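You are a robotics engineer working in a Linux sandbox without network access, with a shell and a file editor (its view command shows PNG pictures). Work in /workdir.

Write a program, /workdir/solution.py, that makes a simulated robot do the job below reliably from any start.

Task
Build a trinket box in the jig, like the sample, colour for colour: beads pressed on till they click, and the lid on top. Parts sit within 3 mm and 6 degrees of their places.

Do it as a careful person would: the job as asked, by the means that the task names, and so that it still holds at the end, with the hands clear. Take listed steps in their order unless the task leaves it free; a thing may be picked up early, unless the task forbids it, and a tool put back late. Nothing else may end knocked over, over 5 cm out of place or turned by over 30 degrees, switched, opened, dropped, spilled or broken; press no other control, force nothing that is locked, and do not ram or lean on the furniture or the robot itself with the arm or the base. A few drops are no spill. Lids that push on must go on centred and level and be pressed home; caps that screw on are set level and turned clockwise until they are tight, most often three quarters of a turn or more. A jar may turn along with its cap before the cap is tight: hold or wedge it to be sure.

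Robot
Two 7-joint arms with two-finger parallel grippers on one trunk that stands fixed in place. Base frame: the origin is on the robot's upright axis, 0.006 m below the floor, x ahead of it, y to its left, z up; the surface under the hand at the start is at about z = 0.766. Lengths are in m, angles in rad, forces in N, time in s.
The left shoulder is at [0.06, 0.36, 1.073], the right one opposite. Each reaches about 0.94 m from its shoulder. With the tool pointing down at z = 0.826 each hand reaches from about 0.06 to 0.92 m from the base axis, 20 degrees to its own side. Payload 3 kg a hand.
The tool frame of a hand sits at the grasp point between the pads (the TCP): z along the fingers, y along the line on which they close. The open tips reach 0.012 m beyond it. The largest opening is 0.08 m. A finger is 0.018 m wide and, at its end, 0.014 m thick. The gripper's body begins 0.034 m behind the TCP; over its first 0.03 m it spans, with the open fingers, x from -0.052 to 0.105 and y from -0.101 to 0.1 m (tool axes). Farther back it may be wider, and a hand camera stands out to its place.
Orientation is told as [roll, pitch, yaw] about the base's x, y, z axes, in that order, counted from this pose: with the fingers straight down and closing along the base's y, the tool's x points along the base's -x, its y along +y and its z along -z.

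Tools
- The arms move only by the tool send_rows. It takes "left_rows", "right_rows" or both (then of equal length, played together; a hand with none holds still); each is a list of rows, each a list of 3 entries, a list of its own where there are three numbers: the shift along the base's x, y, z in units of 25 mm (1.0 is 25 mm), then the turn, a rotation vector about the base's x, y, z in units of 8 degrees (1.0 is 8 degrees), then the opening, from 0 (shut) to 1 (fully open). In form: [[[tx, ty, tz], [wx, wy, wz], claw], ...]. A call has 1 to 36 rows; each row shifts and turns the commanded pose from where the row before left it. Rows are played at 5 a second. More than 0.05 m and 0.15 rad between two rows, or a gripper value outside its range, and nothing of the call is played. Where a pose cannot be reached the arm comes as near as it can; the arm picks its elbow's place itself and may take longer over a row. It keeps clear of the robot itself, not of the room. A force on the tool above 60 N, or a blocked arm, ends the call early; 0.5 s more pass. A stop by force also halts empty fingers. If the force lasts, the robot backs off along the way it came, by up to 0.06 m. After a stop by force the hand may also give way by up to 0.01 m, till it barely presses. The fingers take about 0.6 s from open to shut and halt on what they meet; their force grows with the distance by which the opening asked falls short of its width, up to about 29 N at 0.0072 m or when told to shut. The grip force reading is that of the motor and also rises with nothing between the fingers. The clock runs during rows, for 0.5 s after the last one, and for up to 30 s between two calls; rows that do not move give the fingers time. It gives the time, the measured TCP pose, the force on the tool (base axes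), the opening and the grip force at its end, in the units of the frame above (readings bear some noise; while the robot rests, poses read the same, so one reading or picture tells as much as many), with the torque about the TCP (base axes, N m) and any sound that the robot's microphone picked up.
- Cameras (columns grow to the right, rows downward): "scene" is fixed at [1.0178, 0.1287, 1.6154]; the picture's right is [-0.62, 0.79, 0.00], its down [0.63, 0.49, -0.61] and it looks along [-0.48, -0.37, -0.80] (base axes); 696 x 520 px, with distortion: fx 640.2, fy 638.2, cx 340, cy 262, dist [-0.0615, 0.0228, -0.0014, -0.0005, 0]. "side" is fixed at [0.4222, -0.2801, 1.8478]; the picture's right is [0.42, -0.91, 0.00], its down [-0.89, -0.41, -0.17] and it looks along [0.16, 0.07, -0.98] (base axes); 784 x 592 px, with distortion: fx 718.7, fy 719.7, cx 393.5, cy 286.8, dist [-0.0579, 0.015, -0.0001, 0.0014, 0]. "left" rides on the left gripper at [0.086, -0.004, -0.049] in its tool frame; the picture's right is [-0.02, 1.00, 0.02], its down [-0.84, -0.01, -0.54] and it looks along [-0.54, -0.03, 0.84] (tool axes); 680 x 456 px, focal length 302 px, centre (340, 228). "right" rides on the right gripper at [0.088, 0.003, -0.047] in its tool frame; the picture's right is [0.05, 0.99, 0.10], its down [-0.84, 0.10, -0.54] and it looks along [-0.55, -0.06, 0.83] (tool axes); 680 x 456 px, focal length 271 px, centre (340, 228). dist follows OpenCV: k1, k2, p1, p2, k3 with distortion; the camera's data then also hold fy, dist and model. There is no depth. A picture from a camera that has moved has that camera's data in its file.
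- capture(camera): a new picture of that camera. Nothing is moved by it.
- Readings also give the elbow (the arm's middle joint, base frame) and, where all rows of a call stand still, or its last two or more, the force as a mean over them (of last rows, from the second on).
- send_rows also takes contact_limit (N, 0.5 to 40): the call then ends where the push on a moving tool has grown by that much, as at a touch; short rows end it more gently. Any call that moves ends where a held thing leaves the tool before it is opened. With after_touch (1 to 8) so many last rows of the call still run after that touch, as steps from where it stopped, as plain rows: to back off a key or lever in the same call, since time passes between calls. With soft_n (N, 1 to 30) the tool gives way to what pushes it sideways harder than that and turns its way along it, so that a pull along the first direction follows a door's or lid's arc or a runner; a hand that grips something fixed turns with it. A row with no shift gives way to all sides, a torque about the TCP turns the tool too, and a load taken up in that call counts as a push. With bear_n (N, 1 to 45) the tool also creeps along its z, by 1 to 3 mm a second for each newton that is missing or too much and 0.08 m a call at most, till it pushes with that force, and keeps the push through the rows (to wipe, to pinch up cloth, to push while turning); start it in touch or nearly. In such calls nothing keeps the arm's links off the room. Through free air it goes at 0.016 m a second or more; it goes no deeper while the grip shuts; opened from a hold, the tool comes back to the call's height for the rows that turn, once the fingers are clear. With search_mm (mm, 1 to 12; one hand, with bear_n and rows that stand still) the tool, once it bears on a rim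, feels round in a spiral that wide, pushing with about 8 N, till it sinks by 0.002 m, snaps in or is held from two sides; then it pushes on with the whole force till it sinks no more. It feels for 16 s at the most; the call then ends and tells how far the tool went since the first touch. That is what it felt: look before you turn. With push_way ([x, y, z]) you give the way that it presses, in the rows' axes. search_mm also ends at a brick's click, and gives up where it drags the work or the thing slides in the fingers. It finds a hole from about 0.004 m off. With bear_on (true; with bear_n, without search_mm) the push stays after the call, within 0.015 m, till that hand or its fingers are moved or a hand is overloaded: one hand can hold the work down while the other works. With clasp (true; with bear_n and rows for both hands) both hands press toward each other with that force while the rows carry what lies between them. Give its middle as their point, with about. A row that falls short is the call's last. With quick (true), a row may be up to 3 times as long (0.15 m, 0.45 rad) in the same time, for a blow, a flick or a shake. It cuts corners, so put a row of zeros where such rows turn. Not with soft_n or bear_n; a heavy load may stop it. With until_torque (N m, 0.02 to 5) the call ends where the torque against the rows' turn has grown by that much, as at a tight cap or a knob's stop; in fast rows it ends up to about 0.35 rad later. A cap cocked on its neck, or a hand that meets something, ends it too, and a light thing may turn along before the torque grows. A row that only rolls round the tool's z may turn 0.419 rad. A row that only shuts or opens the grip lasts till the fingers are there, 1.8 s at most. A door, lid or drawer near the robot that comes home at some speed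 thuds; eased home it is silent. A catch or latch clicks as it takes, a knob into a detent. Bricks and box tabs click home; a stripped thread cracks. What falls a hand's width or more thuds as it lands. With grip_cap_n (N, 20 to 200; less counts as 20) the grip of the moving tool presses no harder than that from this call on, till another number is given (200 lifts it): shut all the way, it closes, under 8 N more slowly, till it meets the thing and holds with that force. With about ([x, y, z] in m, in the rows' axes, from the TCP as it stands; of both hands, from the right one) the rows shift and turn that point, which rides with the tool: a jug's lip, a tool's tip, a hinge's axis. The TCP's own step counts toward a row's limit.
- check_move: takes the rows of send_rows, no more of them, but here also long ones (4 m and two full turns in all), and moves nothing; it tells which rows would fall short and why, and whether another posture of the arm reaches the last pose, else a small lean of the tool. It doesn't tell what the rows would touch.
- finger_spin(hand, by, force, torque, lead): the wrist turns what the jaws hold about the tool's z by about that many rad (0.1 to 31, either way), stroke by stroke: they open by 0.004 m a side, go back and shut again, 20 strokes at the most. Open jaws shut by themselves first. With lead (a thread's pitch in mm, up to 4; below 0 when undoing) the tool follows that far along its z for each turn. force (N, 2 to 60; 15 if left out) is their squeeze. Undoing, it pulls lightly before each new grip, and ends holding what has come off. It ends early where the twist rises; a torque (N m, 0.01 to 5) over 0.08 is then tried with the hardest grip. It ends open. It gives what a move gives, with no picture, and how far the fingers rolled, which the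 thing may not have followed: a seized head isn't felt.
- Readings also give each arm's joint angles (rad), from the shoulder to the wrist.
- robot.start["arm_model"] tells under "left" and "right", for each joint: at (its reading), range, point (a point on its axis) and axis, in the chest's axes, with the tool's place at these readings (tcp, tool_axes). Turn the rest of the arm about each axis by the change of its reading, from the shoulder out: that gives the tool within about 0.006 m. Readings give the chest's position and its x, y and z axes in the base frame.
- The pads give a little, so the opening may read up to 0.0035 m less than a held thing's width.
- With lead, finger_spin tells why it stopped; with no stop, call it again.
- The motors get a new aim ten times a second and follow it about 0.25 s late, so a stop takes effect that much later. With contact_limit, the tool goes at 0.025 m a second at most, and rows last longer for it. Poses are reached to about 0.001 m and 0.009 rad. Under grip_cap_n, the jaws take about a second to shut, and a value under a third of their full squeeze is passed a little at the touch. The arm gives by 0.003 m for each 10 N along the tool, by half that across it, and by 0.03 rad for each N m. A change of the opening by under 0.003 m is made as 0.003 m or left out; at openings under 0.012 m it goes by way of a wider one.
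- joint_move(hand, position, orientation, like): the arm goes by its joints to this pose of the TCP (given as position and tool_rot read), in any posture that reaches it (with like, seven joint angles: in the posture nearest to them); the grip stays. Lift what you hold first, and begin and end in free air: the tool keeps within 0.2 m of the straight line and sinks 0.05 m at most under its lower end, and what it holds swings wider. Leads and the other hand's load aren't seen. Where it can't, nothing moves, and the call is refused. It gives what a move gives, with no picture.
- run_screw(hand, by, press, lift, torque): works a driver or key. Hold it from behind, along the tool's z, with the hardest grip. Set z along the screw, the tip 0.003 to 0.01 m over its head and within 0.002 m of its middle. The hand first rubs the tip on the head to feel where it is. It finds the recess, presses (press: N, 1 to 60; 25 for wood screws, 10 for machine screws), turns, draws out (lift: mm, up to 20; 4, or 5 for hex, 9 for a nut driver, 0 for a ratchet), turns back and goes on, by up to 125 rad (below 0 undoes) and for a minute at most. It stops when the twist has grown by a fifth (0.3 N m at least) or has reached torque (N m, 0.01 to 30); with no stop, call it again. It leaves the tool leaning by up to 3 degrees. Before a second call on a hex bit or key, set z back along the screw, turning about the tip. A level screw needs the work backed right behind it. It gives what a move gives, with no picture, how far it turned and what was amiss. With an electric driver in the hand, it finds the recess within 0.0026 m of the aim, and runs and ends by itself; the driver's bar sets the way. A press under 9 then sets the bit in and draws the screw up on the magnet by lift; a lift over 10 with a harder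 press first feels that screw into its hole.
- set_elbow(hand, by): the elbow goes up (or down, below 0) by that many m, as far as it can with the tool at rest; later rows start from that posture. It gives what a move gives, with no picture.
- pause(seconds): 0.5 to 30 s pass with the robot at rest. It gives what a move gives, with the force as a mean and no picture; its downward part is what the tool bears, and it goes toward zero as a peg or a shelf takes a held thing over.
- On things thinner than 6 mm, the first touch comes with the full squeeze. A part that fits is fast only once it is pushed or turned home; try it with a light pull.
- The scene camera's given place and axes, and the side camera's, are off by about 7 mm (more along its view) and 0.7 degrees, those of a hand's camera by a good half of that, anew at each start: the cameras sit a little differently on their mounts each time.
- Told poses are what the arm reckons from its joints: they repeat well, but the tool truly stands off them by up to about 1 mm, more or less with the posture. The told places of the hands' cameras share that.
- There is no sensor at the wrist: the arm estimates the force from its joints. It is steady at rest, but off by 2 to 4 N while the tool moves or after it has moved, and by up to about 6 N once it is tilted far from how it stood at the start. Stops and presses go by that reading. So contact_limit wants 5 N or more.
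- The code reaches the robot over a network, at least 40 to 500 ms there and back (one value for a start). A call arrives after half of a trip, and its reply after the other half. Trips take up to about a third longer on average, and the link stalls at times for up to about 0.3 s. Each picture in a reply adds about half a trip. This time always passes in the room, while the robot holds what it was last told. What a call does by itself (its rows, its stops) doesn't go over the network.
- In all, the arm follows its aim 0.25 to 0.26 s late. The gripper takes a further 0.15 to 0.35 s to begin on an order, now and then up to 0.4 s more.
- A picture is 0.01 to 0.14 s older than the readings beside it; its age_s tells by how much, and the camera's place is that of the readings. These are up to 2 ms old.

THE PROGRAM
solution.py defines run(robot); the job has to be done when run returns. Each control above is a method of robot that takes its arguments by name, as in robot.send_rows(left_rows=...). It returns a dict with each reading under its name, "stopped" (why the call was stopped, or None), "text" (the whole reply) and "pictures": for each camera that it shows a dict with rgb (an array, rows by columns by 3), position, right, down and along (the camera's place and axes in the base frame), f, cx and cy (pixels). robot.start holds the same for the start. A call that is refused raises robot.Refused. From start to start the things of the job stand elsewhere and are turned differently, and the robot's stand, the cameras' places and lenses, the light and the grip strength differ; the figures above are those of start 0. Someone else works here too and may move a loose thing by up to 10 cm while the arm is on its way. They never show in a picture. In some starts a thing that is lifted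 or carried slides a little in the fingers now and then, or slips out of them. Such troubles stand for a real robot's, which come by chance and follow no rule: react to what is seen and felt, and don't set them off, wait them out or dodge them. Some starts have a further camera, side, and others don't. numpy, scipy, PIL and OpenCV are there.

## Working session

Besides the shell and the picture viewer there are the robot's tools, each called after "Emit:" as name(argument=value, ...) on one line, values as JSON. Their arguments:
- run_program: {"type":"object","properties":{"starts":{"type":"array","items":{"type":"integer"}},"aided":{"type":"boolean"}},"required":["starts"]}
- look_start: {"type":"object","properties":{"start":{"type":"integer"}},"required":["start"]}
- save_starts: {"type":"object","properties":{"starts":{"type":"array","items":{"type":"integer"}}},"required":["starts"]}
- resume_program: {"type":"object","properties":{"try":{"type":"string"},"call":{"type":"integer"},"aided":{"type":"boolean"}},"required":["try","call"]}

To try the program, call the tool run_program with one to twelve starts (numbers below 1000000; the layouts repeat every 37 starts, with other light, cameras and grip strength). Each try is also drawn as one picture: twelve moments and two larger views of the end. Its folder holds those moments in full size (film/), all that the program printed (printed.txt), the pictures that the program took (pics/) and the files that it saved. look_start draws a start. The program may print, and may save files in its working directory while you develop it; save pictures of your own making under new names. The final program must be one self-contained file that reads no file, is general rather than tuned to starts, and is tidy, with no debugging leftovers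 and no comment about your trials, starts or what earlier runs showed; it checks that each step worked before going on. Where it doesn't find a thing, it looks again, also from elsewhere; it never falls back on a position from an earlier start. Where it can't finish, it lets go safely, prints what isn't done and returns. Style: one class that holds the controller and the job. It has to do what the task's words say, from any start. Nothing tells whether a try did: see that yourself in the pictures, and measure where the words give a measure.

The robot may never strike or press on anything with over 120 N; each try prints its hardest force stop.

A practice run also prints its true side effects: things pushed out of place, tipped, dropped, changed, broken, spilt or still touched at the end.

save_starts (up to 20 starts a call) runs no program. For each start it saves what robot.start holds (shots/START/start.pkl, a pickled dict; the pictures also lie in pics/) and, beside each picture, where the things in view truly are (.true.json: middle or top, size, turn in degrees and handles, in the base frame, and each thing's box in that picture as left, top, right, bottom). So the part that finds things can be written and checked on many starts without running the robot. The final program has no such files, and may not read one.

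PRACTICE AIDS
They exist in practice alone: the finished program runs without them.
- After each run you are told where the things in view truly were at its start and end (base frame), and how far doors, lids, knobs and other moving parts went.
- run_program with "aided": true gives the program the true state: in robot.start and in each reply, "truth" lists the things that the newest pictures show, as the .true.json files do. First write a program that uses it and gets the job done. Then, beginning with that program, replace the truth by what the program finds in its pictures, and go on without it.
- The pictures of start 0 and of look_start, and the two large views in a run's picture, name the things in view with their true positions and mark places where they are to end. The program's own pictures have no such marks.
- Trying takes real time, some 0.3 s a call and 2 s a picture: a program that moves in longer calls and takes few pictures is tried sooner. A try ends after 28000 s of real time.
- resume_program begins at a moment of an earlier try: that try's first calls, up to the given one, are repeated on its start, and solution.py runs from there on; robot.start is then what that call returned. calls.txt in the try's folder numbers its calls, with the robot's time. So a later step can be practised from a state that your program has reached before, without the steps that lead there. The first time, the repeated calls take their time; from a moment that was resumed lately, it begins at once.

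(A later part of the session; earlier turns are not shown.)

Emit:
run_program(starts=[152,153,154,155,156,157,158,159,160,161,165,169], aided=true)

```text
start 152: the program ran to its end; ended at 904 s after 430 calls; force stops 0; side effects: none; picture: runs/029_start152/film.png
truly, at the start (base frame, m): purple drilled bar middle [0.887, -0.316, 0.764], turned -102.0 degrees; purple drilled bar middle [0.846, -0.389, 0.764], turned -84.0 degrees; plain drilled bar middle [0.781, 0.031, 0.764], turned 65.0 degrees; plain drilled bar middle [0.829, 0.094, 0.764], turned -19.0 degrees; green drilled bar middle [0.665, -0.013, 0.764], turned -157.0 degrees; green drilled bar middle [0.75, 0.138, 0.764], turned 4.0 degrees; pink drilled bar middle [0.82, -0.219, 0.764], turned -173.0 degrees; pink drilled bar middle [0.746, -0.458, 0.764], turned 134.0 degrees; knobbed stick lid middle [0.706, -0.256, 0.772], turned -94.0 degrees; corner bead middle [0.712, 0.098, 0.766], turned -170.0 degrees; corner bead middle [0.656, -0.075, 0.766], turned 103.0 degrees; corner bead middle [0.711, -0.166, 0.766], turned -26.0 degrees; corner bead middle [0.619, 0.119, 0.766], turned -51.0 degrees; sample trinket box middle [0.751, 0.242, 0.803], turned -83.0 degrees; dowelled stick floor middle [0.805, -0.094, 0.794], turned -86.0 degrees; cotton rag middle [0.735, 0.489, 0.759], its own corners [[0.568, 0.597, 0.76], [0.621, 0.342, 0.761], [0.882, 0.39, 0.759], [0.83, 0.644, 0.761]], 100% lying open
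truly, at the end (base frame, m): purple drilled bar middle [0.761, -0.099, 0.781], turned -85.0 degrees; purple drilled bar middle [0.85, -0.09, 0.781], turned 95.0 degrees; plain drilled bar middle [0.81, -0.139, 0.792], turned 5.0 degrees; plain drilled bar middle [0.801, -0.05, 0.792], turned 5.0 degrees; green drilled bar middle [0.85, -0.09, 0.803], turned 95.0 degrees; green drilled bar middle [0.761, -0.098, 0.803], turned 95.0 degrees; pink drilled bar middle [0.81, -0.139, 0.814], turned 5.0 degrees; pink drilled bar middle [0.801, -0.05, 0.814], turned -175.0 degrees; knobbed stick lid middle [0.806, -0.094, 0.829], turned -85.0 degrees; corner bead middle [0.765, -0.143, 0.829], turned 0.0 degrees; corner bead middle [0.854, -0.135, 0.829], turned -11.0 degrees; corner bead middle [0.846, -0.046, 0.829], turned -96.0 degrees; corner bead middle [0.757, -0.054, 0.829], turned -88.0 degrees
All parts are in their places.
real 1118 cpu 104

start 153: the program ran to its end; ended at 953 s after 410 calls; force stops 0; side effects: none; picture: runs/029_start153/film.png
truly, at the start (base frame, m): purple drilled bar middle [0.615, 0.097, 0.766], turned 179.0 degrees; purple drilled bar middle [0.627, -0.341, 0.766], turned -25.0 degrees; plain drilled bar middle [0.669, -0.003, 0.766], turned -14.0 degrees; plain drilled bar middle [0.775, -0.417, 0.766], turned 139.0 degrees; green drilled bar middle [0.588, 0.063, 0.766], turned -175.0 degrees; green drilled bar middle [0.565, -0.081, 0.766], turned -98.0 degrees; pink drilled bar middle [0.72, -0.252, 0.766], turned -13.0 degrees; pink drilled bar middle [0.647, -0.049, 0.766], turned 6.0 degrees; knobbed stick lid middle [0.601, -0.433, 0.775], turned 15.0 degrees; corner bead middle [0.51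, 0.09, 0.768], turned 101.0 degrees; corner bead middle [0.521, -0.284, 0.768], turned -155.0 degrees; corner bead middle [0.624, -0.29, 0.768], turned 161.0 degrees; corner bead middle [0.556, -0.27, 0.768], turned -38.0 degrees; sample trinket box middle [0.617, 0.196, 0.806], turned -97.0 degrees; dowelled stick floor middle [0.679, -0.148, 0.797], turned -85.0 degrees; wood chip middle [0.91, -0.51, 0.838], turned -110.0 degrees
truly, at the end (base frame, m): purple drilled bar middle [0.633, -0.153, 0.783], turned 96.0 degrees; purple drilled bar middle [0.725, -0.143, 0.783], turned 96.0 degrees; plain drilled bar middle [0.684, -0.194, 0.795], turned 6.0 degrees; plain drilled bar middle [0.674, -0.102, 0.795], turned 6.0 degrees; green drilled bar middle [0.633, -0.153, 0.806], turned 96.0 degrees; green drilled bar middle [0.725, -0.143, 0.806], turned -84.0 degrees; pink drilled bar middle [0.684, -0.194, 0.818], turned 6.0 degrees; pink drilled bar middle [0.674, -0.101, 0.818], turned 6.0 degrees; knobbed stick lid middle [0.679, -0.148, 0.833], turned 96.0 degrees; corner bead middle [0.628, -0.107, 0.833], turned 119.0 degrees; corner bead middle [0.638, -0.199, 0.833], turned 163.0 degrees; corner bead middle [0.72, -0.097, 0.833], turned 88.0 degrees; corner bead middle [0.73, -0.189, 0.833], turned -17.0 degrees; cotton rag middle [0.604, 0.435, 0.761], its own corners [[0.436, 0.541, 0.761], [0.492, 0.287, 0.762], [0.752, 0.336, 0.761], [0.698, 0.59, 0.762]], 100% lying open; sample trinket box middle [0.617, 0.196, 0.806], turned -97.0 degrees
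With the bead: the right arm was stopped: stopped in row 5 (right hand
All parts are in their places.
real 1230 cpu 114

start 154: the program ran to its end; ended at 907 s after 410 calls; force stops 0; side effects: none; picture: runs/029_start154/film.png
truly, at the start (base frame, m): purple drilled bar middle [0.82, -0.245, 0.767], turned -73.0 degrees; purple drilled bar middle [0.667, -0.223, 0.767], turned -163.0 degrees; plain drilled bar middle [0.815, -0.405, 0.767], turned 6.0 degrees; plain drilled bar middle [0.807, -0.352, 0.767], turned -174.0 degrees; green drilled bar middle [0.671, 0.15, 0.767], turned -180.0 degrees; green drilled bar middle [0.756, -0.015, 0.767], turned -168.0 degrees; pink drilled bar middle [0.65, -0.099, 0.767], turned -37.0 degrees; pink drilled bar middle [0.725, 0.051, 0.767], turned 179.0 degrees; knobbed stick lid middle [0.682, -0.403, 0.776], turned 105.0 degrees; corner bead middle [0.587, 0.145, 0.77], turned -27.0 degrees; corner bead middle [0.652, -0.028, 0.77], turned -18.0 degrees; corner bead middle [0.626, 0.023, 0.77], turned 25.0 degrees; corner bead middle [0.713, 0.119, 0.77], turned -159.0 degrees; sample trinket box middle [0.718, 0.248, 0.809], turned -81.0 degrees; dowelled stick floor middle [0.777, -0.099, 0.799], turned -86.0 degrees
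truly, at the end (base frame, m): purple drilled bar middle [0.824, -0.096, 0.785], turned 93.0 degrees; purple drilled bar middle [0.729, -0.101, 0.785], turned -87.0 degrees; plain drilled bar middle [0.774, -0.051, 0.797], turned 3.0 degrees; plain drilled bar middle [0.78, -0.146, 0.797], turned -177.0 degrees; green drilled bar middle [0.825, -0.096, 0.809], turned -87.0 degrees; green drilled bar middle [0.729, -0.101, 0.809], turned -87.0 degrees; pink drilled bar middle [0.78, -0.146, 0.821], turned 3.0 degrees; pink drilled bar middle [0.774, -0.051, 0.821], turned -177.0 degrees; knobbed stick lid middle [0.777, -0.098, 0.837], turned -87.0 degrees; corner bead middle [0.731, -0.149, 0.837], turned -49.0 degrees; corner bead middle [0.822, -0.048, 0.837], turned -121.0 degrees; corner bead middle [0.827, -0.144, 0.837], turned -108.0 degrees; corner bead middle [0.726, -0.053, 0.837], turned 145.0 degrees; cotton rag middle [0.705, 0.485, 0.762], its own corners [[0.538, 0.592, 0.763], [0.592, 0.337, 0.764], [0.853, 0.385, 0.762], [0.8, 0.639, 0.764]], 100% lying open
All parts are in their places.
real 1168 cpu 133

start 155: the program ran to its end; ended at 725 s after 330 calls; force stops 0; side effects: none; picture: runs/029_start155/film.png
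truly, at the start (base frame, m): purple drilled bar middle [0.749, -0.339, 0.759], turned -60.0 degrees; purple drilled bar middle [0.665, -0.09, 0.759], turned -180.0 degrees; plain drilled bar middle [0.732, -0.527, 0.759], turned 176.0 degrees; plain drilled bar middle [0.591, -0.209, 0.759], turned 117.0 degrees; green drilled bar middle [0.679, -0.391, 0.759], turned 166.0 degrees; green drilled bar middle [0.782, -0.472, 0.759], turned -11.0 degrees; pink drilled bar middle [0.53, -0.067, 0.759], turned 52.0 degrees; pink drilled bar middle [0.709, -0.018, 0.759], turned 151.0 degrees; knobbed stick lid middle [0.555, -0.37, 0.767], turned -83.0 degrees; corner bead middle [0.59, -0.02, 0.761], turned -92.0 degrees; corner bead middle [0.583, 0.062, 0.761], turned -128.0 degrees; corner bead middle [0.64, -0.349, 0.761], turned -123.0 degrees; corner bead middle [0.53, -0.178, 0.761], turned -67.0 degrees; sample trinket box middle [0.647, 0.158, 0.798], turned -84.0 degrees; cotton rag middle [0.634, 0.39, 0.754], its own corners [[0.469, 0.5, 0.755], [0.518, 0.245, 0.755], [0.78, 0.287, 0.754], [0.732, 0.543, 0.755]], 100% lying open; dowelled stick floor middle [0.694, -0.195, 0.789], turned -87.0 degrees
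truly, at the end (base frame, m): purple drilled bar middle [0.739, -0.192, 0.776], turned -87.0 degrees; purple drilled bar middle [0.648, -0.197, 0.776], turned -87.0 degrees; plain drilled bar middle [0.691, -0.148, 0.787], turned -177.0 degrees; plain drilled bar middle [0.696, -0.239, 0.787], turned -177.0 degrees; green drilled bar middle [0.739, -0.192, 0.798], turned 93.0 degrees; green drilled bar middle [0.648, -0.196, 0.798], turned 93.0 degrees; pink drilled bar middle [0.691, -0.149, 0.809], turned 3.0 degrees; pink drilled bar middle [0.696, -0.239, 0.809], turned 3.0 degrees; knobbed stick lid middle [0.694, -0.193, 0.825], turned 93.0 degrees; corner bead middle [0.736, -0.146, 0.824], turned 90.0 degrees; corner bead middle [0.65, -0.242, 0.824], turned 146.0 degrees; corner bead middle [0.741, -0.237, 0.824], turned 114.0 degrees; corner bead middle [0.646, -0.151, 0.824], turned 72.0 degrees; cotton rag middle [0.634, 0.39, 0.754], its own corners [[0.469, 0.5, 0.755], [0.518, 0.245, 0.755], [0.78, 0.287, 0.754], [0.732, 0.543, 0.755]], 100% lying open
All parts are in their places.
real 931 cpu 97

start 156: the program ran to its end; ended at 957 s after 449 calls; force stops 0; side effects: none; picture: runs/029_start156/film.png
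truly, at the start (base frame, m): purple drilled bar middle [0.499, 0.131, 0.762], turned -89.0 degrees; purple drilled bar middle [0.612, -0.237, 0.762], turned 11.0 degrees; plain drilled bar middle [0.574, -0.2, 0.762], turned -171.0 degrees; plain drilled bar middle [0.655, 0.117, 0.762], turned -3.0 degrees; green drilled bar middle [0.73, -0.173, 0.762], turned 155.0 degrees; green drilled bar middle [0.724, -0.392, 0.762], turned 160.0 degrees; pink drilled bar middle [0.609, 0.198, 0.762], turned 168.0 degrees; pink drilled bar middle [0.507, -0.052, 0.762], turned -87.0 degrees; knobbed stick lid middle [0.539, -0.332, 0.77], turned -62.0 degrees; corner bead middle [0.649, 0.043, 0.764], turned -85.0 degrees; corner bead middle [0.703, 0.053, 0.764], turned -63.0 degrees; corner bead middle [0.519, 0.231, 0.764], turned -142.0 degrees; corner bead middle [0.569, 0.103, 0.764], turned 41.0 degrees; dowelled stick floor middle [0.665, -0.057, 0.792], turned -89.0 degrees; sample trinket box middle [0.631, 0.294, 0.801], turned -85.0 degrees; wood chip middle [0.869, -0.435, 0.834], turned -114.0 degrees
truly, at the end (base frame, m): purple drilled bar middle [0.619, -0.057, 0.779], turned -90.0 degrees; purple drilled bar middle [0.709, -0.056, 0.779], turned 90.0 degrees; plain drilled bar middle [0.664, -0.101, 0.79], turned -180.0 degrees; plain drilled bar middle [0.664, -0.011, 0.79], turned -179.0 degrees; green drilled bar middle [0.709, -0.056, 0.801], turned 90.0 degrees; green drilled bar middle [0.619, -0.056, 0.801], turned 90.0 degrees; pink drilled bar middle [0.664, -0.011, 0.812], turned 1.0 degrees; pink drilled bar middle [0.665, -0.101, 0.812], turned 0.0 degrees; knobbed stick lid middle [0.664, -0.056, 0.827], turned 90.0 degrees; corner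 bead middle [0.71, -0.101, 0.827], turned -174.0 degrees; corner bead middle [0.709, -0.011, 0.827], turned 66.0 degrees; corner bead middle [0.619, -0.102, 0.827], turned -169.0 degrees; corner bead middle [0.619, -0.012, 0.827], turned 48.0 degrees; sample trinket box middle [0.631, 0.294, 0.801], turned -85.0 degrees; cotton rag middle [0.633, 0.53, 0.757], its own corners [[0.473, 0.648, 0.758], [0.51, 0.391, 0.758], [0.773, 0.421, 0.757], [0.738, 0.678, 0.758]], 100% lying open
With the pink bar: the right arm was stopped: stopped in row 26 (right
All parts are in their places.
real 1176 cpu 110

start 157: the program ran to its end; ended at 1512 s after 697 calls; force stops 0; side effects: none; picture: runs/029_start157/film.png
truly, at the start (base frame, m): purple drilled bar middle [0.739, 0.052, 0.771], turned -161.0 degrees; purple drilled bar middle [0.85, -0.388, 0.771], turned 89.0 degrees; plain drilled bar middle [0.84, -0.29, 0.771], turned 10.0 degrees; plain drilled bar middle [0.808, -0.07, 0.771], turned -154.0 degrees; green drilled bar middle [0.779, 0.015, 0.771], turned -6.0 degrees; green drilled bar middle [0.768, -0.413, 0.771], turned -90.0 degrees; pink drilled bar middle [0.661, -0.47, 0.771], turned -163.0 degrees; pink drilled bar middle [0.648, -0.177, 0.771], turned -152.0 degrees; knobbed stick lid middle [0.663, -0.355, 0.78], turned -109.0 degrees; corner bead middle [0.704, -0.087, 0.774], turned -155.0 degrees; corner bead middle [0.752, -0.284, 0.774], turned 121.0 degrees; corner bead middle [0.637, -0.229, 0.774], turned -102.0 degrees; corner bead middle [0.667, -0.014, 0.774], turned 139.0 degrees; sample trinket box middle [0.744, 0.161, 0.811], turned -96.0 degrees; cotton rag middle [0.763, 0.409, 0.766], its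 own corners [[0.607, 0.531, 0.767], [0.636, 0.272, 0.768], [0.901, 0.296, 0.766], [0.872, 0.553, 0.768]], 100% lying open; dowelled stick floor middle [0.779, -0.179, 0.801], turned -91.0 degrees
truly, at the end (base frame, m): purple drilled bar middle [0.824, -0.181, 0.788], turned -91.0 degrees; purple drilled bar middle [0.733, -0.179, 0.788], turned -91.0 degrees; plain drilled bar middle [0.778, -0.225, 0.799], turned -1.0 degrees; plain drilled bar middle [0.616, -0.096, 0.771], turned 75.0 degrees; green drilled bar middle [0.733, -0.179, 0.808], turned -91.0 degrees; green drilled bar middle [0.823, -0.181, 0.808], turned -91.0 degrees; pink drilled bar middle [0.779, -0.135, 0.817], turned 179.0 degrees; pink drilled bar middle [0.778, -0.225, 0.822], turned 179.0 degrees; knobbed stick lid middle [0.779, -0.179, 0.835], turned -91.0 degrees; corner bead middle [0.824, -0.135, 0.837], turned 170.0 degrees; corner bead middle [0.823, -0.226, 0.837], turned -158.0 degrees; corner bead middle [0.734, -0.134, 0.837], turned 112.0 degrees; corner bead middle [0.732, -0.224, 0.837], turned -42.0 degrees
With the plain bar: the bar sits badly in the fingers.
With the pink bar: the right arm was stopped: stopped in row 7 (right 
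With the lid: the lid is not in its place.
All parts are in their places.
real 1626 cpu 193

start 158: the program ran to its end; ended at 803 s after 383 calls; force stops 0; side effects: none; picture: runs/029_start158/film.png
truly, at the start (base frame, m): purple drilled bar middle [0.621, 0.043, 0.76], turned -95.0 degrees; purple drilled bar middle [0.687, -0.257, 0.76], turned -163.0 degrees; plain drilled bar middle [0.693, -0.074, 0.76], turned -4.0 degrees; plain drilled bar middle [0.548, -0.113, 0.76], turned 164.0 degrees; green drilled bar middle [0.567, -0.073, 0.76], turned -8.0 degrees; green drilled bar middle [0.767, -0.463, 0.76], turned -153.0 degrees; pink drilled bar middle [0.713, -0.372, 0.76], turned 20.0 degrees; pink drilled bar middle [0.556, -0.238, 0.76], turned 78.0 degrees; knobbed stick lid middle [0.568, -0.397, 0.769], turned 115.0 degrees; corner bead middle [0.583, -0.003, 0.763], turned -87.0 degrees; corner bead middle [0.483, -0.053, 0.763], turned 72.0 degrees; corner bead middle [0.532, 0.088, 0.763], turned -25.0 degrees; corner bead middle [0.496, -0.017, 0.763], turned 21.0 degrees; sample trinket box middle [0.606, 0.196, 0.801], turned -93.0 degrees; dowelled stick floor middle [0.682, -0.155, 0.791], turned -84.0 degrees; cotton rag middle [0.59, 0.425, 0.755], its own corners [[0.419, 0.527, 0.756], [0.482, 0.274, 0.757], [0.741, 0.331, 0.755], [0.679, 0.583, 0.757]], 100% lying open
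truly, at the end (base frame, m): purple drilled bar middle [0.635, -0.161, 0.778], turned -84.0 degrees; purple drilled bar middle [0.727, -0.151, 0.778], turned -84.0 degrees; plain drilled bar middle [0.676, -0.111, 0.789], turned -174.0 degrees; plain drilled bar middle [0.686, -0.202, 0.789], turned -174.0 degrees; green drilled bar middle [0.726, -0.151, 0.801], turned 96.0 degrees; green drilled bar middle [0.635, -0.161, 0.801], turned -84.0 degrees; pink drilled bar middle [0.686, -0.202, 0.812], turned 6.0 degrees; pink drilled bar middle [0.676, -0.111, 0.812], turned -174.0 degrees; knobbed stick lid middle [0.681, -0.155, 0.827], turned -84.0 degrees; corner bead middle [0.721, -0.105, 0.827], turned 100.0 degrees; corner bead middle [0.63, -0.116, 0.827], turned -103.0 degrees; corner bead middle [0.64, -0.207, 0.827], turned 162.0 degrees; corner bead middle [0.732, -0.197, 0.827], turned -61.0 degrees; cotton rag middle [0.59, 0.425, 0.755], its own corners [[0.419, 0.527, 0.756], [0.482, 0.274, 0.757], [0.741, 0.331, 0.755], [0.679, 0.583, 0.757]], 100% lying open; sample trinket box middle [0.606, 0.196, 0.801], turned -93.0 degrees
All parts are in their places.
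real 1068 cpu 102

start 159: the program ran to its end; ended at 519 s after 198 calls; force stops 0; side effects: none; picture: runs/029_start159/film.png
truly, at the start (base frame, m): purple drilled bar middle [0.836, 0.056, 0.765], turned -94.0 degrees; purple drilled bar middle [0.694, -0.391, 0.765], turned -14.0 degrees; plain drilled bar middle [0.843, -0.36, 0.765], turned -32.0 degrees; plain drilled bar middle [0.718, 0.069, 0.765], turned -59.0 degrees; green drilled bar middle [0.881, -0.056, 0.765], turned 178.0 degrees; green drilled bar middle [0.859, -0.473, 0.765], turned -152.0 degrees; pink drilled bar middle [0.709, -0.175, 0.765], turned -160.0 degrees; pink drilled bar middle [0.846, -0.274, 0.765], turned -7.0 degrees; knobbed stick lid middle [0.705, -0.308, 0.773], turned -89.0 degrees; corner bead middle [0.649, 0.006, 0.767], turned -171.0 degrees; corner bead middle [0.733, -0.004, 0.767], turned 160.0 degrees; corner bead middle [0.697, -0.095, 0.767], turned 177.0 degrees; corner bead middle [0.691, -0.048, 0.767], turned 100.0 degrees; sample trinket box middle [0.807, 0.223, 0.804], turned -56.0 degrees; cotton rag middle [0.821, 0.457, 0.76], its own corners [[0.665, 0.581, 0.761], [0.693, 0.322, 0.762], [0.958, 0.343, 0.76], [0.931, 0.601, 0.762]], 100% lying open; dowelled stick floor middle [0.833, -0.13, 0.795], turned -91.0 degrees
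truly, at the end (base frame, m): purple drilled bar middle [0.789, -0.129, 0.782], turned -92.0 degrees; purple drilled bar middle [0.878, -0.131, 0.782], turned -91.0 degrees; plain drilled bar middle [0.833, -0.174, 0.793], turned -1.0 degrees; plain drilled bar middle [0.834, -0.085, 0.793], turned 179.0 degrees; green drilled bar middle [0.956, -0.059, 0.765], turned 179.0 degrees; green drilled bar middle [0.878, -0.131, 0.804], turned -91.0 degrees; pink drilled bar middle [0.709, -0.175, 0.765], turned -160.0 degrees; pink drilled bar middle [0.846, -0.274, 0.765], turned -7.0 degrees; knobbed stick lid middle [0.705, -0.308, 0.773], turned -89.0 degrees; corner bead middle [0.649, 0.006, 0.767], turned -171.0 degrees; corner bead middle [0.733, -0.004, 0.767], turned 160.0 degrees; corner bead middle [0.697, -0.095, 0.767], turned 177.0 degrees; corner bead middle [0.691, -0.048, 0.767], turned 100.0 degrees
With the purple bar: the bar is not where it was.
With the green bar: no green bar can be taken.
Not done: the box lacks green bar, pink bar, pink bar, bead, bead, bead, bead, lid.
real 659 cpu 85

start 160: the program ran to its end; ended at 792 s after 374 calls; force stops 0; side effects: none; picture: runs/029_start160/film.png
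truly, at the start (base frame, m): purple drilled bar middle [0.801, -0.235, 0.772], turned -2.0 degrees; purple drilled bar middle [0.759, -0.182, 0.772], turned -174.0 degrees; plain drilled bar middle [0.723, -0.482, 0.772], turned -171.0 degrees; plain drilled bar middle [0.744, -0.057, 0.772], turned -12.0 degrees; green drilled bar middle [0.767, -0.53, 0.772], turned 164.0 degrees; green drilled bar middle [0.697, -0.633, 0.772], turned -165.0 degrees; pink drilled bar middle [0.68, -0.107, 0.772], turned -41.0 degrees; pink drilled bar middle [0.796, -0.434, 0.772], turned 173.0 degrees; knobbed stick lid middle [0.608, -0.451, 0.781], turned -100.0 degrees; corner bead middle [0.644, -0.208, 0.774], turned -81.0 degrees; corner bead middle [0.652, -0.301, 0.774], turned 70.0 degrees; corner bead middle [0.584, -0.229, 0.774], turned -127.0 degrees; corner bead middle [0.6, -0.075, 0.774], turned -65.0 degrees; dowelled stick floor middle [0.744, -0.315, 0.803], turned -97.0 degrees
truly, at the end (base frame, m): purple drilled bar middle [0.696, -0.309, 0.789], turned 84.0 degrees; purple drilled bar middle [0.791, -0.319, 0.789], turned 83.0 degrees; plain drilled bar middle [0.738, -0.361, 0.801], turned 174.0 degrees; plain drilled bar middle [0.749, -0.267, 0.801], turned 174.0 degrees; green drilled bar middle [0.791, -0.32, 0.813], turned 84.0 degrees; green drilled bar middle [0.696, -0.309, 0.813], turned -97.0 degrees; pink drilled bar middle [0.749, -0.267, 0.825], turned -6.0 degrees; pink drilled bar middle [0.738, -0.361, 0.825], turned 174.0 degrees; knobbed stick lid middle [0.744, -0.314, 0.841], turned 84.0 degrees; corner bead middle [0.786, -0.367, 0.84], turned 95.0 degrees; corner bead middle [0.796, -0.272, 0.84], turned -103.0 degrees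; corner bead middle [0.702, -0.262, 0.84], turned 93.0 degrees; corner bead middle [0.691, -0.356, 0.84], turned 108.0 degrees
All parts are in their places.
real 1022 cpu 103

start 161: the program ran to its end; ended at 479 s after 190 calls; force stops 0; side effects: none; picture: runs/029_start161/film.png
truly, at the start (base frame, m): purple drilled bar middle [0.798, -0.317, 0.775], turned -151.0 degrees; purple drilled bar middle [0.821, -0.37, 0.775], turned -133.0 degrees; plain drilled bar middle [0.814, -0.017, 0.775], turned 86.0 degrees; plain drilled bar middle [0.81, 0.097, 0.775], turned -1.0 degrees; green drilled bar middle [0.724, -0.043, 0.775], turned -63.0 degrees; green drilled bar middle [0.744, -0.478, 0.775], turned -154.0 degrees; pink drilled bar middle [0.706, 0.048, 0.775], turned -19.0 degrees; pink drilled bar middle [0.796, -0.244, 0.775], turned 175.0 degrees; knobbed stick lid middle [0.672, -0.336, 0.784], turned -105.0 degrees; corner bead middle [0.682, -0.204, 0.778], turned -89.0 degrees; corner bead middle [0.674, -0.026, 0.778], turned -128.0 degrees; corner bead middle [0.644, -0.098, 0.778], turned -136.0 degrees; corner bead middle [0.709, -0.234, 0.778], turned -44.0 degrees; sample trinket box middle [0.807, 0.185, 0.815], turned -81.0 degrees; dowelled stick floor middle [0.824, -0.168, 0.806], turned -93.0 degrees
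truly, at the end (base frame, m): purple drilled bar middle [0.778, -0.167, 0.792], turned -93.0 degrees; purple drilled bar middle [0.868, -0.17, 0.792], turned -93.0 degrees; plain drilled bar middle [0.883, -0.041, 0.775], turned 86.0 degrees; plain drilled bar middle [0.821, -0.214, 0.804], turned -2.0 degrees; green drilled bar middle [0.724, -0.043, 0.775], turned -63.0 degrees; green drilled bar middle [0.744, -0.478, 0.775], turned -154.0 degrees; pink drilled bar middle [0.706, 0.048, 0.775], turned -19.0 degrees; pink drilled bar middle [0.796, -0.244, 0.775], turned 175.0 degrees; knobbed stick lid middle [0.672, -0.336, 0.784], turned -105.0 degrees; corner bead middle [0.682, -0.204, 0.778], turned -89.0 degrees; corner bead middle [0.674, -0.026, 0.778], turned -128.0 degrees; corner bead middle [0.644, -0.098, 0.778], turned -136.0 degrees; corner bead middle [0.709, -0.234, 0.778], turned -44.0 degrees
With the purple bar: the bar sits badly in the fingers.
With the plain bar: the bar is not where it was.
With the plain bar: no plain bar can be taken.
Not done: the box lacks plain bar, green bar, green bar, pink bar, pink bar, bead, bead, bead, bead, lid.
real 643 cpu 97

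start 165: the program ran to its end; ended at 1125 s after 463 calls; force stops 0; side effects: none; picture: runs/029_start165/film.png
truly, at the start (base frame, m): purple drilled bar middle [0.679, 0.201, 0.766], turned -152.0 degrees; purple drilled bar middle [0.876, -0.122, 0.766], turned -17.0 degrees; plain drilled bar middle [0.888, -0.213, 0.766], turned 45.0 degrees; plain drilled bar middle [0.805, 0.236, 0.766], turned 6.0 degrees; green drilled bar middle [0.799, 0.185, 0.766], turned -19.0 degrees; green drilled bar middle [0.819, -0.313, 0.766], turned 147.0 degrees; pink drilled bar middle [0.688, -0.015, 0.766], turned -91.0 degrees; pink drilled bar middle [0.763, -0.151, 0.766], turned 103.0 degrees; knobbed stick lid middle [0.694, -0.229, 0.775], turned -88.0 degrees; corner bead middle [0.716, 0.088, 0.768], turned 130.0 degrees; corner bead middle [0.726, 0.142, 0.768], turned -122.0 degrees; corner bead middle [0.622, 0.256, 0.768], turned -100.0 degrees; corner bead middle [0.812, 0.091, 0.768], turned 56.0 degrees; dowelled stick floor middle [0.829, -0.007, 0.797], turned -85.0 degrees; sample trinket box middle [0.758, 0.334, 0.807], turned -73.0 degrees
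truly, at the end (base frame, m): purple drilled bar middle [0.781, -0.012, 0.783], turned -84.0 degrees; purple drilled bar middle [0.875, -0.002, 0.783], turned 96.0 degrees; plain drilled bar middle [0.832, -0.054, 0.795], turned 6.0 degrees; plain drilled bar middle [0.823, 0.04, 0.795], turned 6.0 degrees; green drilled bar middle [0.781, -0.012, 0.807], turned 96.0 degrees; green drilled bar middle [0.875, -0.002, 0.807], turned -84.0 degrees; pink drilled bar middle [0.823, 0.04, 0.819], turned -174.0 degrees; pink drilled bar middle [0.832, -0.054, 0.819], turned -174.0 degrees; knobbed stick lid middle [0.828, -0.007, 0.834], turned 95.0 degrees; corner bead middle [0.88, -0.049, 0.834], turned 172.0 degrees; corner bead middle [0.776, 0.036, 0.834], turned 81.0 degrees; corner bead middle [0.786, -0.058, 0.834], turned 35.0 degrees; corner bead middle [0.87, 0.045, 0.834], turned 128.0 degrees
With the green bar: the bar is not where it was.
All parts are in their places.
real 1225 cpu 129

start 169: the program ran to its end; ended at 863 s after 390 calls; force stops 0; side effects: none; picture: runs/029_start169/film.png
truly, at the start (base frame, m): purple drilled bar middle [0.643, -0.091, 0.766], turned 7.0 degrees; purple drilled bar middle [0.743, -0.339, 0.766], turned 48.0 degrees; plain drilled bar middle [0.602, -0.369, 0.766], turned -1.0 degrees; plain drilled bar middle [0.521, 0.001, 0.766], turned 112.0 degrees; green drilled bar middle [0.56, -0.195, 0.766], turned -104.0 degrees; green drilled bar middle [0.731, -0.512, 0.766], turned 148.0 degrees; pink drilled bar middle [0.689, -0.03, 0.766], turned 3.0 degrees; pink drilled bar middle [0.626, -0.558, 0.766], turned 97.0 degrees; knobbed stick lid middle [0.553, -0.455, 0.774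], turned 80.0 degrees; corner bead middle [0.561, -0.312, 0.768], turned 13.0 degrees; corner bead middle [0.525, -0.07, 0.768], turned -103.0 degrees; corner bead middle [0.515, -0.31, 0.768], turned -104.0 degrees; corner bead middle [0.509, -0.201, 0.768], turned -162.0 degrees; sample trinket box middle [0.648, 0.121, 0.804], turned -36.0 degrees; dowelled stick floor middle [0.664, -0.229, 0.795], turned -94.0 degrees; cotton rag middle [0.674, 0.359, 0.761], its own corners [[0.523, 0.488, 0.761], [0.541, 0.228, 0.762], [0.806, 0.24, 0.761], [0.789, 0.499, 0.762]], 100% lying open
truly, at the end (base frame, m): purple drilled bar middle [0.707, -0.23, 0.782], turned 87.0 degrees; purple drilled bar middle [0.619, -0.225, 0.782], turned -93.0 degrees; plain drilled bar middle [0.665, -0.183, 0.793], turned 177.0 degrees; plain drilled bar middle [0.66, -0.272, 0.793], turned -3.0 degrees; green drilled bar middle [0.618, -0.225, 0.804], turned -93.0 degrees; green drilled bar middle [0.707, -0.23, 0.804], turned -93.0 degrees; pink drilled bar middle [0.665, -0.183, 0.815], turned -3.0 degrees; pink drilled bar middle [0.66, -0.272, 0.815], turned 177.0 degrees; knobbed stick lid middle [0.663, -0.228, 0.83], turned -93.0 degrees; corner bead middle [0.705, -0.275, 0.83], turned 20.0 degrees; corner bead middle [0.71, -0.186, 0.83], turned 43.0 degrees; corner bead middle [0.616, -0.27, 0.83], turned -116.0 degrees; corner bead middle [0.621, -0.181, 0.83], turned -27.0 degrees; cotton rag middle [0.674, 0.359, 0.761], its own corners [[0.523, 0.488, 0.761], [0.541, 0.228, 0.762], [0.806, 0.24, 0.761], [0.789, 0.499, 0.762]], 100% lying open; dowelled stick floor middle [0.663, -0.228, 0.795], turned -93.0 degrees
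All parts are in their places.
real 1068 cpu 109
```

```bash
cd /workdir; cd tmp; cat ev.sh; wc -l ../runs/029_start157/dbg.txt; cat ../runs/029_start157/printed.txt; sh ev.sh 029 157 | head -90 | cut -c1-190
```

```text
#!/bin/bash
# ev.sh run start [from] [to] : main events
grep -E "plan|MISHAP|DROP|stray|hole|unwound" /workdir/runs/$(printf %03d $1)_start$2/dbg.txt | awk -F'[][]' -v a=${3:-0} -v b=${4:-99999} '$2>=a && $2<=b' | sed -E 's/([0-9]\.[0-9]{3})[0-9]+/\1/g; s/True/T/g; s/False/F/g; s/, /,/g; s/the (right|left) arm was stopped: //' | grep -v "MISHAP dropped" | cut -c1-110
392 ../runs/029_start157/dbg.txt
With the plain bar: the bar sits badly in the fingers.
With the pink bar: the right arm was stopped: stopped in row 7 (right 
With the lid: the lid is not in its place.
All parts are in their places.
real 1626 cpu 193ev.sh: line 3: printf: 029: invalid octal number
grep: /workdir/runs/002_start157/dbg.txt: No such file or directory
```

```bash
cd /workdir && cat src/a_head.py src/m_job.py
```

```text
"""Build the trinket box in the jig: bars on the dowels in the sample's order, beads, lid.

Things are found by colour and measured by fitting their edges in the hand cameras' pictures.
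The hand cameras are first calibrated on the jig, which also gives the table's height and the
size of the kit. Lengths are in metres, except in the kit's drawings, which are in millimetres.
"""
from collections import Counter
from itertools import permutations, product
from types import SimpleNamespace as Record

import cv2
import numpy as np
from numpy.linalg import inv, norm
from scipy.ndimage import gaussian_filter1d, maximum_filter1d
from scipy.optimize import least_squares
from scipy.spatial import cKDTree
from scipy.spatial.transform import Rotation

MM = 0.001
DEG = np.pi / 180

# The robot.
SIDE = {'right': -1, 'left': 1}
OTHER = {'right': 'left', 'left': 'right'}
UPPER_ARM, FOREARM = 0.3266, 0.3928
ARM_LENGTH = 0.7185         # shoulder to wrist, nearly stretched
WRIST_OFFSET = 0.088        # wrist to the tool's axis
TOOL_LENGTH = 0.207         # wrist to TCP along that axis
TWIST_RANGE = (-3.55, 1.98)  # of the last joint, less a margin
REST_POSTURE = [0, -0.6, 0, 2.75, 0, 1.0, 0]
FULL_GAP = 0.08
ROW_SHIFT, ROW_TURN, MAX_ROWS = 0.025, 8 * DEG, 36

# The room.
ROUGH_TABLE = 0.766
WORK_AREA = ((0.36, 1.0), (-0.8, 0.56))
TRAVEL_HEIGHT = 0.135       # of the TCP over the table: clears the dowels and the sample
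CARRY_HEIGHT = 0.033        # of a carried part's underside: clears the loose parts
CLUTTER_HEIGHT = 0.085      # taken for whatever stands behind the jig
BACK = 0.172                # from the jig's middle to the table's back part, where things overhang
PAPER = ((-0.175, 0.06), (-0.36, 0.25))     # where parts may be laid down, from the jig's middle

# The way of working.
SIGHT = 1.35                # how far to the side a camera sees things well, in camera heights
TOUCH = 7                   # newtons that end a guarded move
PRESS = 50                  # newtons on a bead at the most
HOVER = 0.004               # of a part over the dowels' tips, where it is lined up
TIP_DEPTH = 0.004           # how far a tilted bar goes onto the dowels
FEELERS = ((0, 0), (0, 0), (1.3, 0), (-1.3, 0), (0, 1.3), (0, -1.3))   # millimetres aside at which a part is tried on
RELEASE = 0.005             # how much wider than a part the fingers open to let it go
MOST_TRIES = 16             # takings, strokes and looks for one part
DETOUR = 6                  # the cost of laying a part down and taking it anew

# The kit, in millimetres at its nominal size.
COLOURS = ('purple', 'plain', 'green', 'pink')
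WALL_STEPS = 2 * len(COLOURS)
BAR_LENGTH, BAR_WIDTH, BAR_HEIGHT = 114, 14.3, 12
HOLE = 48                   # holes from a bar's middle, dowels from the floor's centre lines
FLOOR_TOP, SILL_TOP, WALL_TOP, DOWEL_TOP = 6, 18, 66, 76.3
BOARD = 72                  # half the side of the jig's board
BEAD_RADIUS, BEAD_HEIGHT = 8.7, 17
LID_WIDTH, LID_CLEAT, LID_TOP, KNOB_RADIUS, KNOB_TOP = 74, 5.2, 9.1, 8.6, 30
CARD = 5                    # thickness of what the sample stands on

    # ------------------------------------------------------------ the job

    def missing(self):
        """The kinds and colours of the parts that are neither fitted nor known to lie somewhere."""
        needed, known = (Counter((part.kind, part.colour) for part in parts)
                         for parts in (self.steps, self.built + self.loose))
        return list(needed - known)

    def search_around(self, hand, point):
        """Look at a place from one side after another until no part is missing; failing that, seek strays there.

        A bead on the walls can look like one on the table behind them, so it is in doubt until it is seen twice.
        """
        views, sure, seen = [], list(self.loose), []
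        for view in self.looks_round(hand, np.r_[point[:2], self.table], 0, 0.2):
            views.append(view)
            found = self.notice(view)
            sure += [part for part in found if part.kind != 'bead' or self.is_among(part, seen)]
            seen += found
            in_doubt = [part for part in self.loose if not self.is_among(part, sure)]
            if not (in_doubt or self.missing()):
                return
        for bead in in_doubt:
            self.forget(bead)
        for kind, colour in self.missing():
            self.loose += filter(None, [self.stray_in(views, kind, colour, pose(point))])
        if ('bead', None) in self.missing():
            self.loose += in_doubt

    def search(self):
        """Search one place after another until no part is missing."""
        for ahead, aside in ((-0.03, 0), (-0.05, -0.17), (-0.05, -0.35), (-0.05, 0.15), (-0.08, 0.3)):
            if self.missing():
                self.search_around('left' if aside > 0 else 'right', apply(self.jig, (ahead, aside, 0)))

    def find_hole(self, hand, bead, view):
        """Tell how a bead lies: by one picture if it looks round in that and nothing was upset, else from all sides."""
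        views = [view]
        if self.had_mishap or self.measure(view, 'bead', bead.pose)[1] < 0.85:
            views += self.looks_round(hand, bead.pose[:3, 3], -25, TRAVEL_HEIGHT)
        roundness = min(sorted(self.measure(view, 'bead', bead.pose)[1] for view in views)[-2:])
        plainness, way = max((self.hole_in(view, bead.pose) for view in views), key=lambda result: result[0])
        dbg('hole', plainness, roundness, way)
        bead.pose = pose(bead.pose[:3, 3], np.arctan2(-way[1], -way[0]))
        bead.upright = plainness < 0.2 and roundness > 0.82

    def seen_closely(self, plan):
        """The part of a plan, as a close look shows it."""
        part, point = plan.part, plan.part.pose[:3, 3]
        for turn in (0, 180, 90):
            view = self.look_at(plan.hand, point, tool_pose(point, yaw_of(plan.take.tool) + turn * DEG, 18 * DEG))
            for found in self.notice(view):
                if found.kind == part.kind and apart(found.pose, part.pose) < 0.013:
                    if found.kind == 'bead':
                        self.find_hole(plan.hand, found, view)
                    return found
            if not any(other is part for other in self.loose):
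                break
        self.forget(part)
        self.search_around(plan.hand, point)
        return None

    def next_plan(self, step):
        """The plan for the next thing that a step needs, checked by a close look; None if that shows a change."""
        fittings = self.fittings(step)
        parts = [part for part in self.loose if alike(part, step)]
        strays = [part for part in self.loose if part.astray]
        neighbours = [other for other in self.loose if not alike(other, step)
                      and any(apart(other.pose, part.pose) < 0.08 for part in parts)]
        plans = self.plan_for(strays, []) or self.plan_for(parts, fittings) or self.plan_for(neighbours, [])
        if not plans:
            raise DeadEnd(f'no {name_of(step)} can be ' + ('taken' if parts else 'found'))
        plan = min(plans, key=lambda plan: plan.cost + 10 * apart(plan.part.pose, self.seat_of(step)))
        if plan.part.astray:
            return plan
        part = self.seen_closely(plan)
        return part and next(iter(self.plan_for([part], fittings if alike(part, step) else [])), None)

    def work_on(self, step):
        """Do the next thing that a step needs. True when its part is in place."""
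        if not any(alike(part, step) for part in self.loose):
            self.search()
        for part in self.loose:
            if self.is_stuck(part, step):
                self.push_home(part, step)
                return True
        plan = self.next_plan(step)
        if plan is None:
            return False
        dbg('plan', len(self.built), name_of(plan.part), plan.action, plan.hand, plan.action != 'drag' and plan.grip.name, round(plan.cost, 1), plan.part.pose[:2, 3], plan.part.upright, plan.part.astray, plan.action == 'fit' and plan.way.rolled)
        if plan.action == 'drag':
            self.drag(plan)
            return False
        self.take(plan)
        if plan.action == 'fit':
            self.install(step, plan)
            return True
        if plan.action == 'turn' and not self.held.upright:
            self.hand_over()
        self.put_down(plan.put if plan.action == 'lay' else self.spare_place())
        return False

    def free_hand(self):
        """Lay down what a hand still holds, and raise it."""
        hand = self.held.hand if self.held else self.working
        self.change_to(hand)
        self.follow(hand, [], 2)
        if self.held and self.gap(hand) > 5 * MM:
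            self.rise(hand, self.safe_height(self.aim[hand]))
            self.put_down(self.spare_place())
        self.held = None
        self.rise(hand)

    def recover(self, step):
        """After a mishap: get the hand free and look how things lie. True if the step's part is in its place."""
        hand, place = self.working, self.tool(self.working)
        self.free_hand()
        self.loose = [part for part in self.loose if not part.astray]
        if apart(place, self.seat_of(step)) < 0.07 and self.is_seated(hand, step):
            return True
        self.search_around(hand, place[:3, 3])
        self.search()
        return False

    def do_step(self, step):
        """Get a step's part into its place, and a bead pressed on, whatever mishaps there are on the way."""
        upset, dead_ends = False, 0
        for _ in range(MOST_TRIES):
            try:
                in_place = upset and self.recover(step)
                upset = False
                if in_place or self.work_on(step):
                    if step.kind == 'bead' and not (self.clicked or self.press(step) or self.press(step)):
                        print('Not done: a bead was pressed hard but did not click.')
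                    return True
            except MISHAPS as mishap:
                print(f'With the {name_of(step)}: {str(mishap)[:90]}.')
                dbg('MISHAP', mishap)
                upset = self.had_mishap = True
                dead_ends += isinstance(mishap, DeadEnd)
                if dead_ends > 1:
                    break
        return False

    def prepare(self):
        """Calibrate both hands, find the parts, and list the steps by the sample."""
        self.find_jig('left')
        views = self.survey('left')
        order = self.read_sample(views)
        self.find_jig('right')
        views += self.survey('right')
        self.clutter = self.clutter_in(views)
        order = order or self.read_sample(views + self.survey('right', [0.45]) + self.survey('left', [0.24, 0.45]))
        if not order:
            raise Mishap('the sample could not be read')
        self.steps = [Record(kind='bar', colour=colour, seat=bar_seat(layer, side))
                      for layer, colour in enumerate(order) for side in (-1, 1)]
        self.steps += [Record(kind='bead', colour=None, seat=seat) for seat in BEAD_SEATS]
        self.steps += [Record(kind='lid', colour=None, seat=LID_SEAT)]
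        for view in views:
            self.notice(view)
        self.search()
        dbg(order, [(p.kind, p.colour) for p in self.loose])
        for part in self.loose:
            part.astray |= self.gets_walled_in(part)

    def assemble(self):
        """Do the steps in their order; nothing can be built on a wall that lacks a bar."""
        for step in self.steps:
            if self.do_step(step):
                self.built.append(step)
            elif step.kind == 'bar':
                break
        lacking = Counter(map(name_of, self.steps)) - Counter(map(name_of, self.built))
        if lacking:
            print('Not done: the box lacks ' + ', '.join(lacking.elements()) + '.')
        else:
            print('All parts are in their places.')

    def build(self):
        try:
            self.prepare()
            self.assemble()
        except MISHAPS as mishap:
            print(f'Not done: nothing is built, as {mishap}.')
        for hand in sorted(SIDE, key=lambda hand: hand != self.working):
            try:
                if self.held:
                    self.free_hand()
                self.park(hand)
            except MISHAPS as mishap:
                print(f'Not done: the {hand} hand is not clear, as {mishap}.')


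def run(robot):
    BoxBuilder(robot).build()
```

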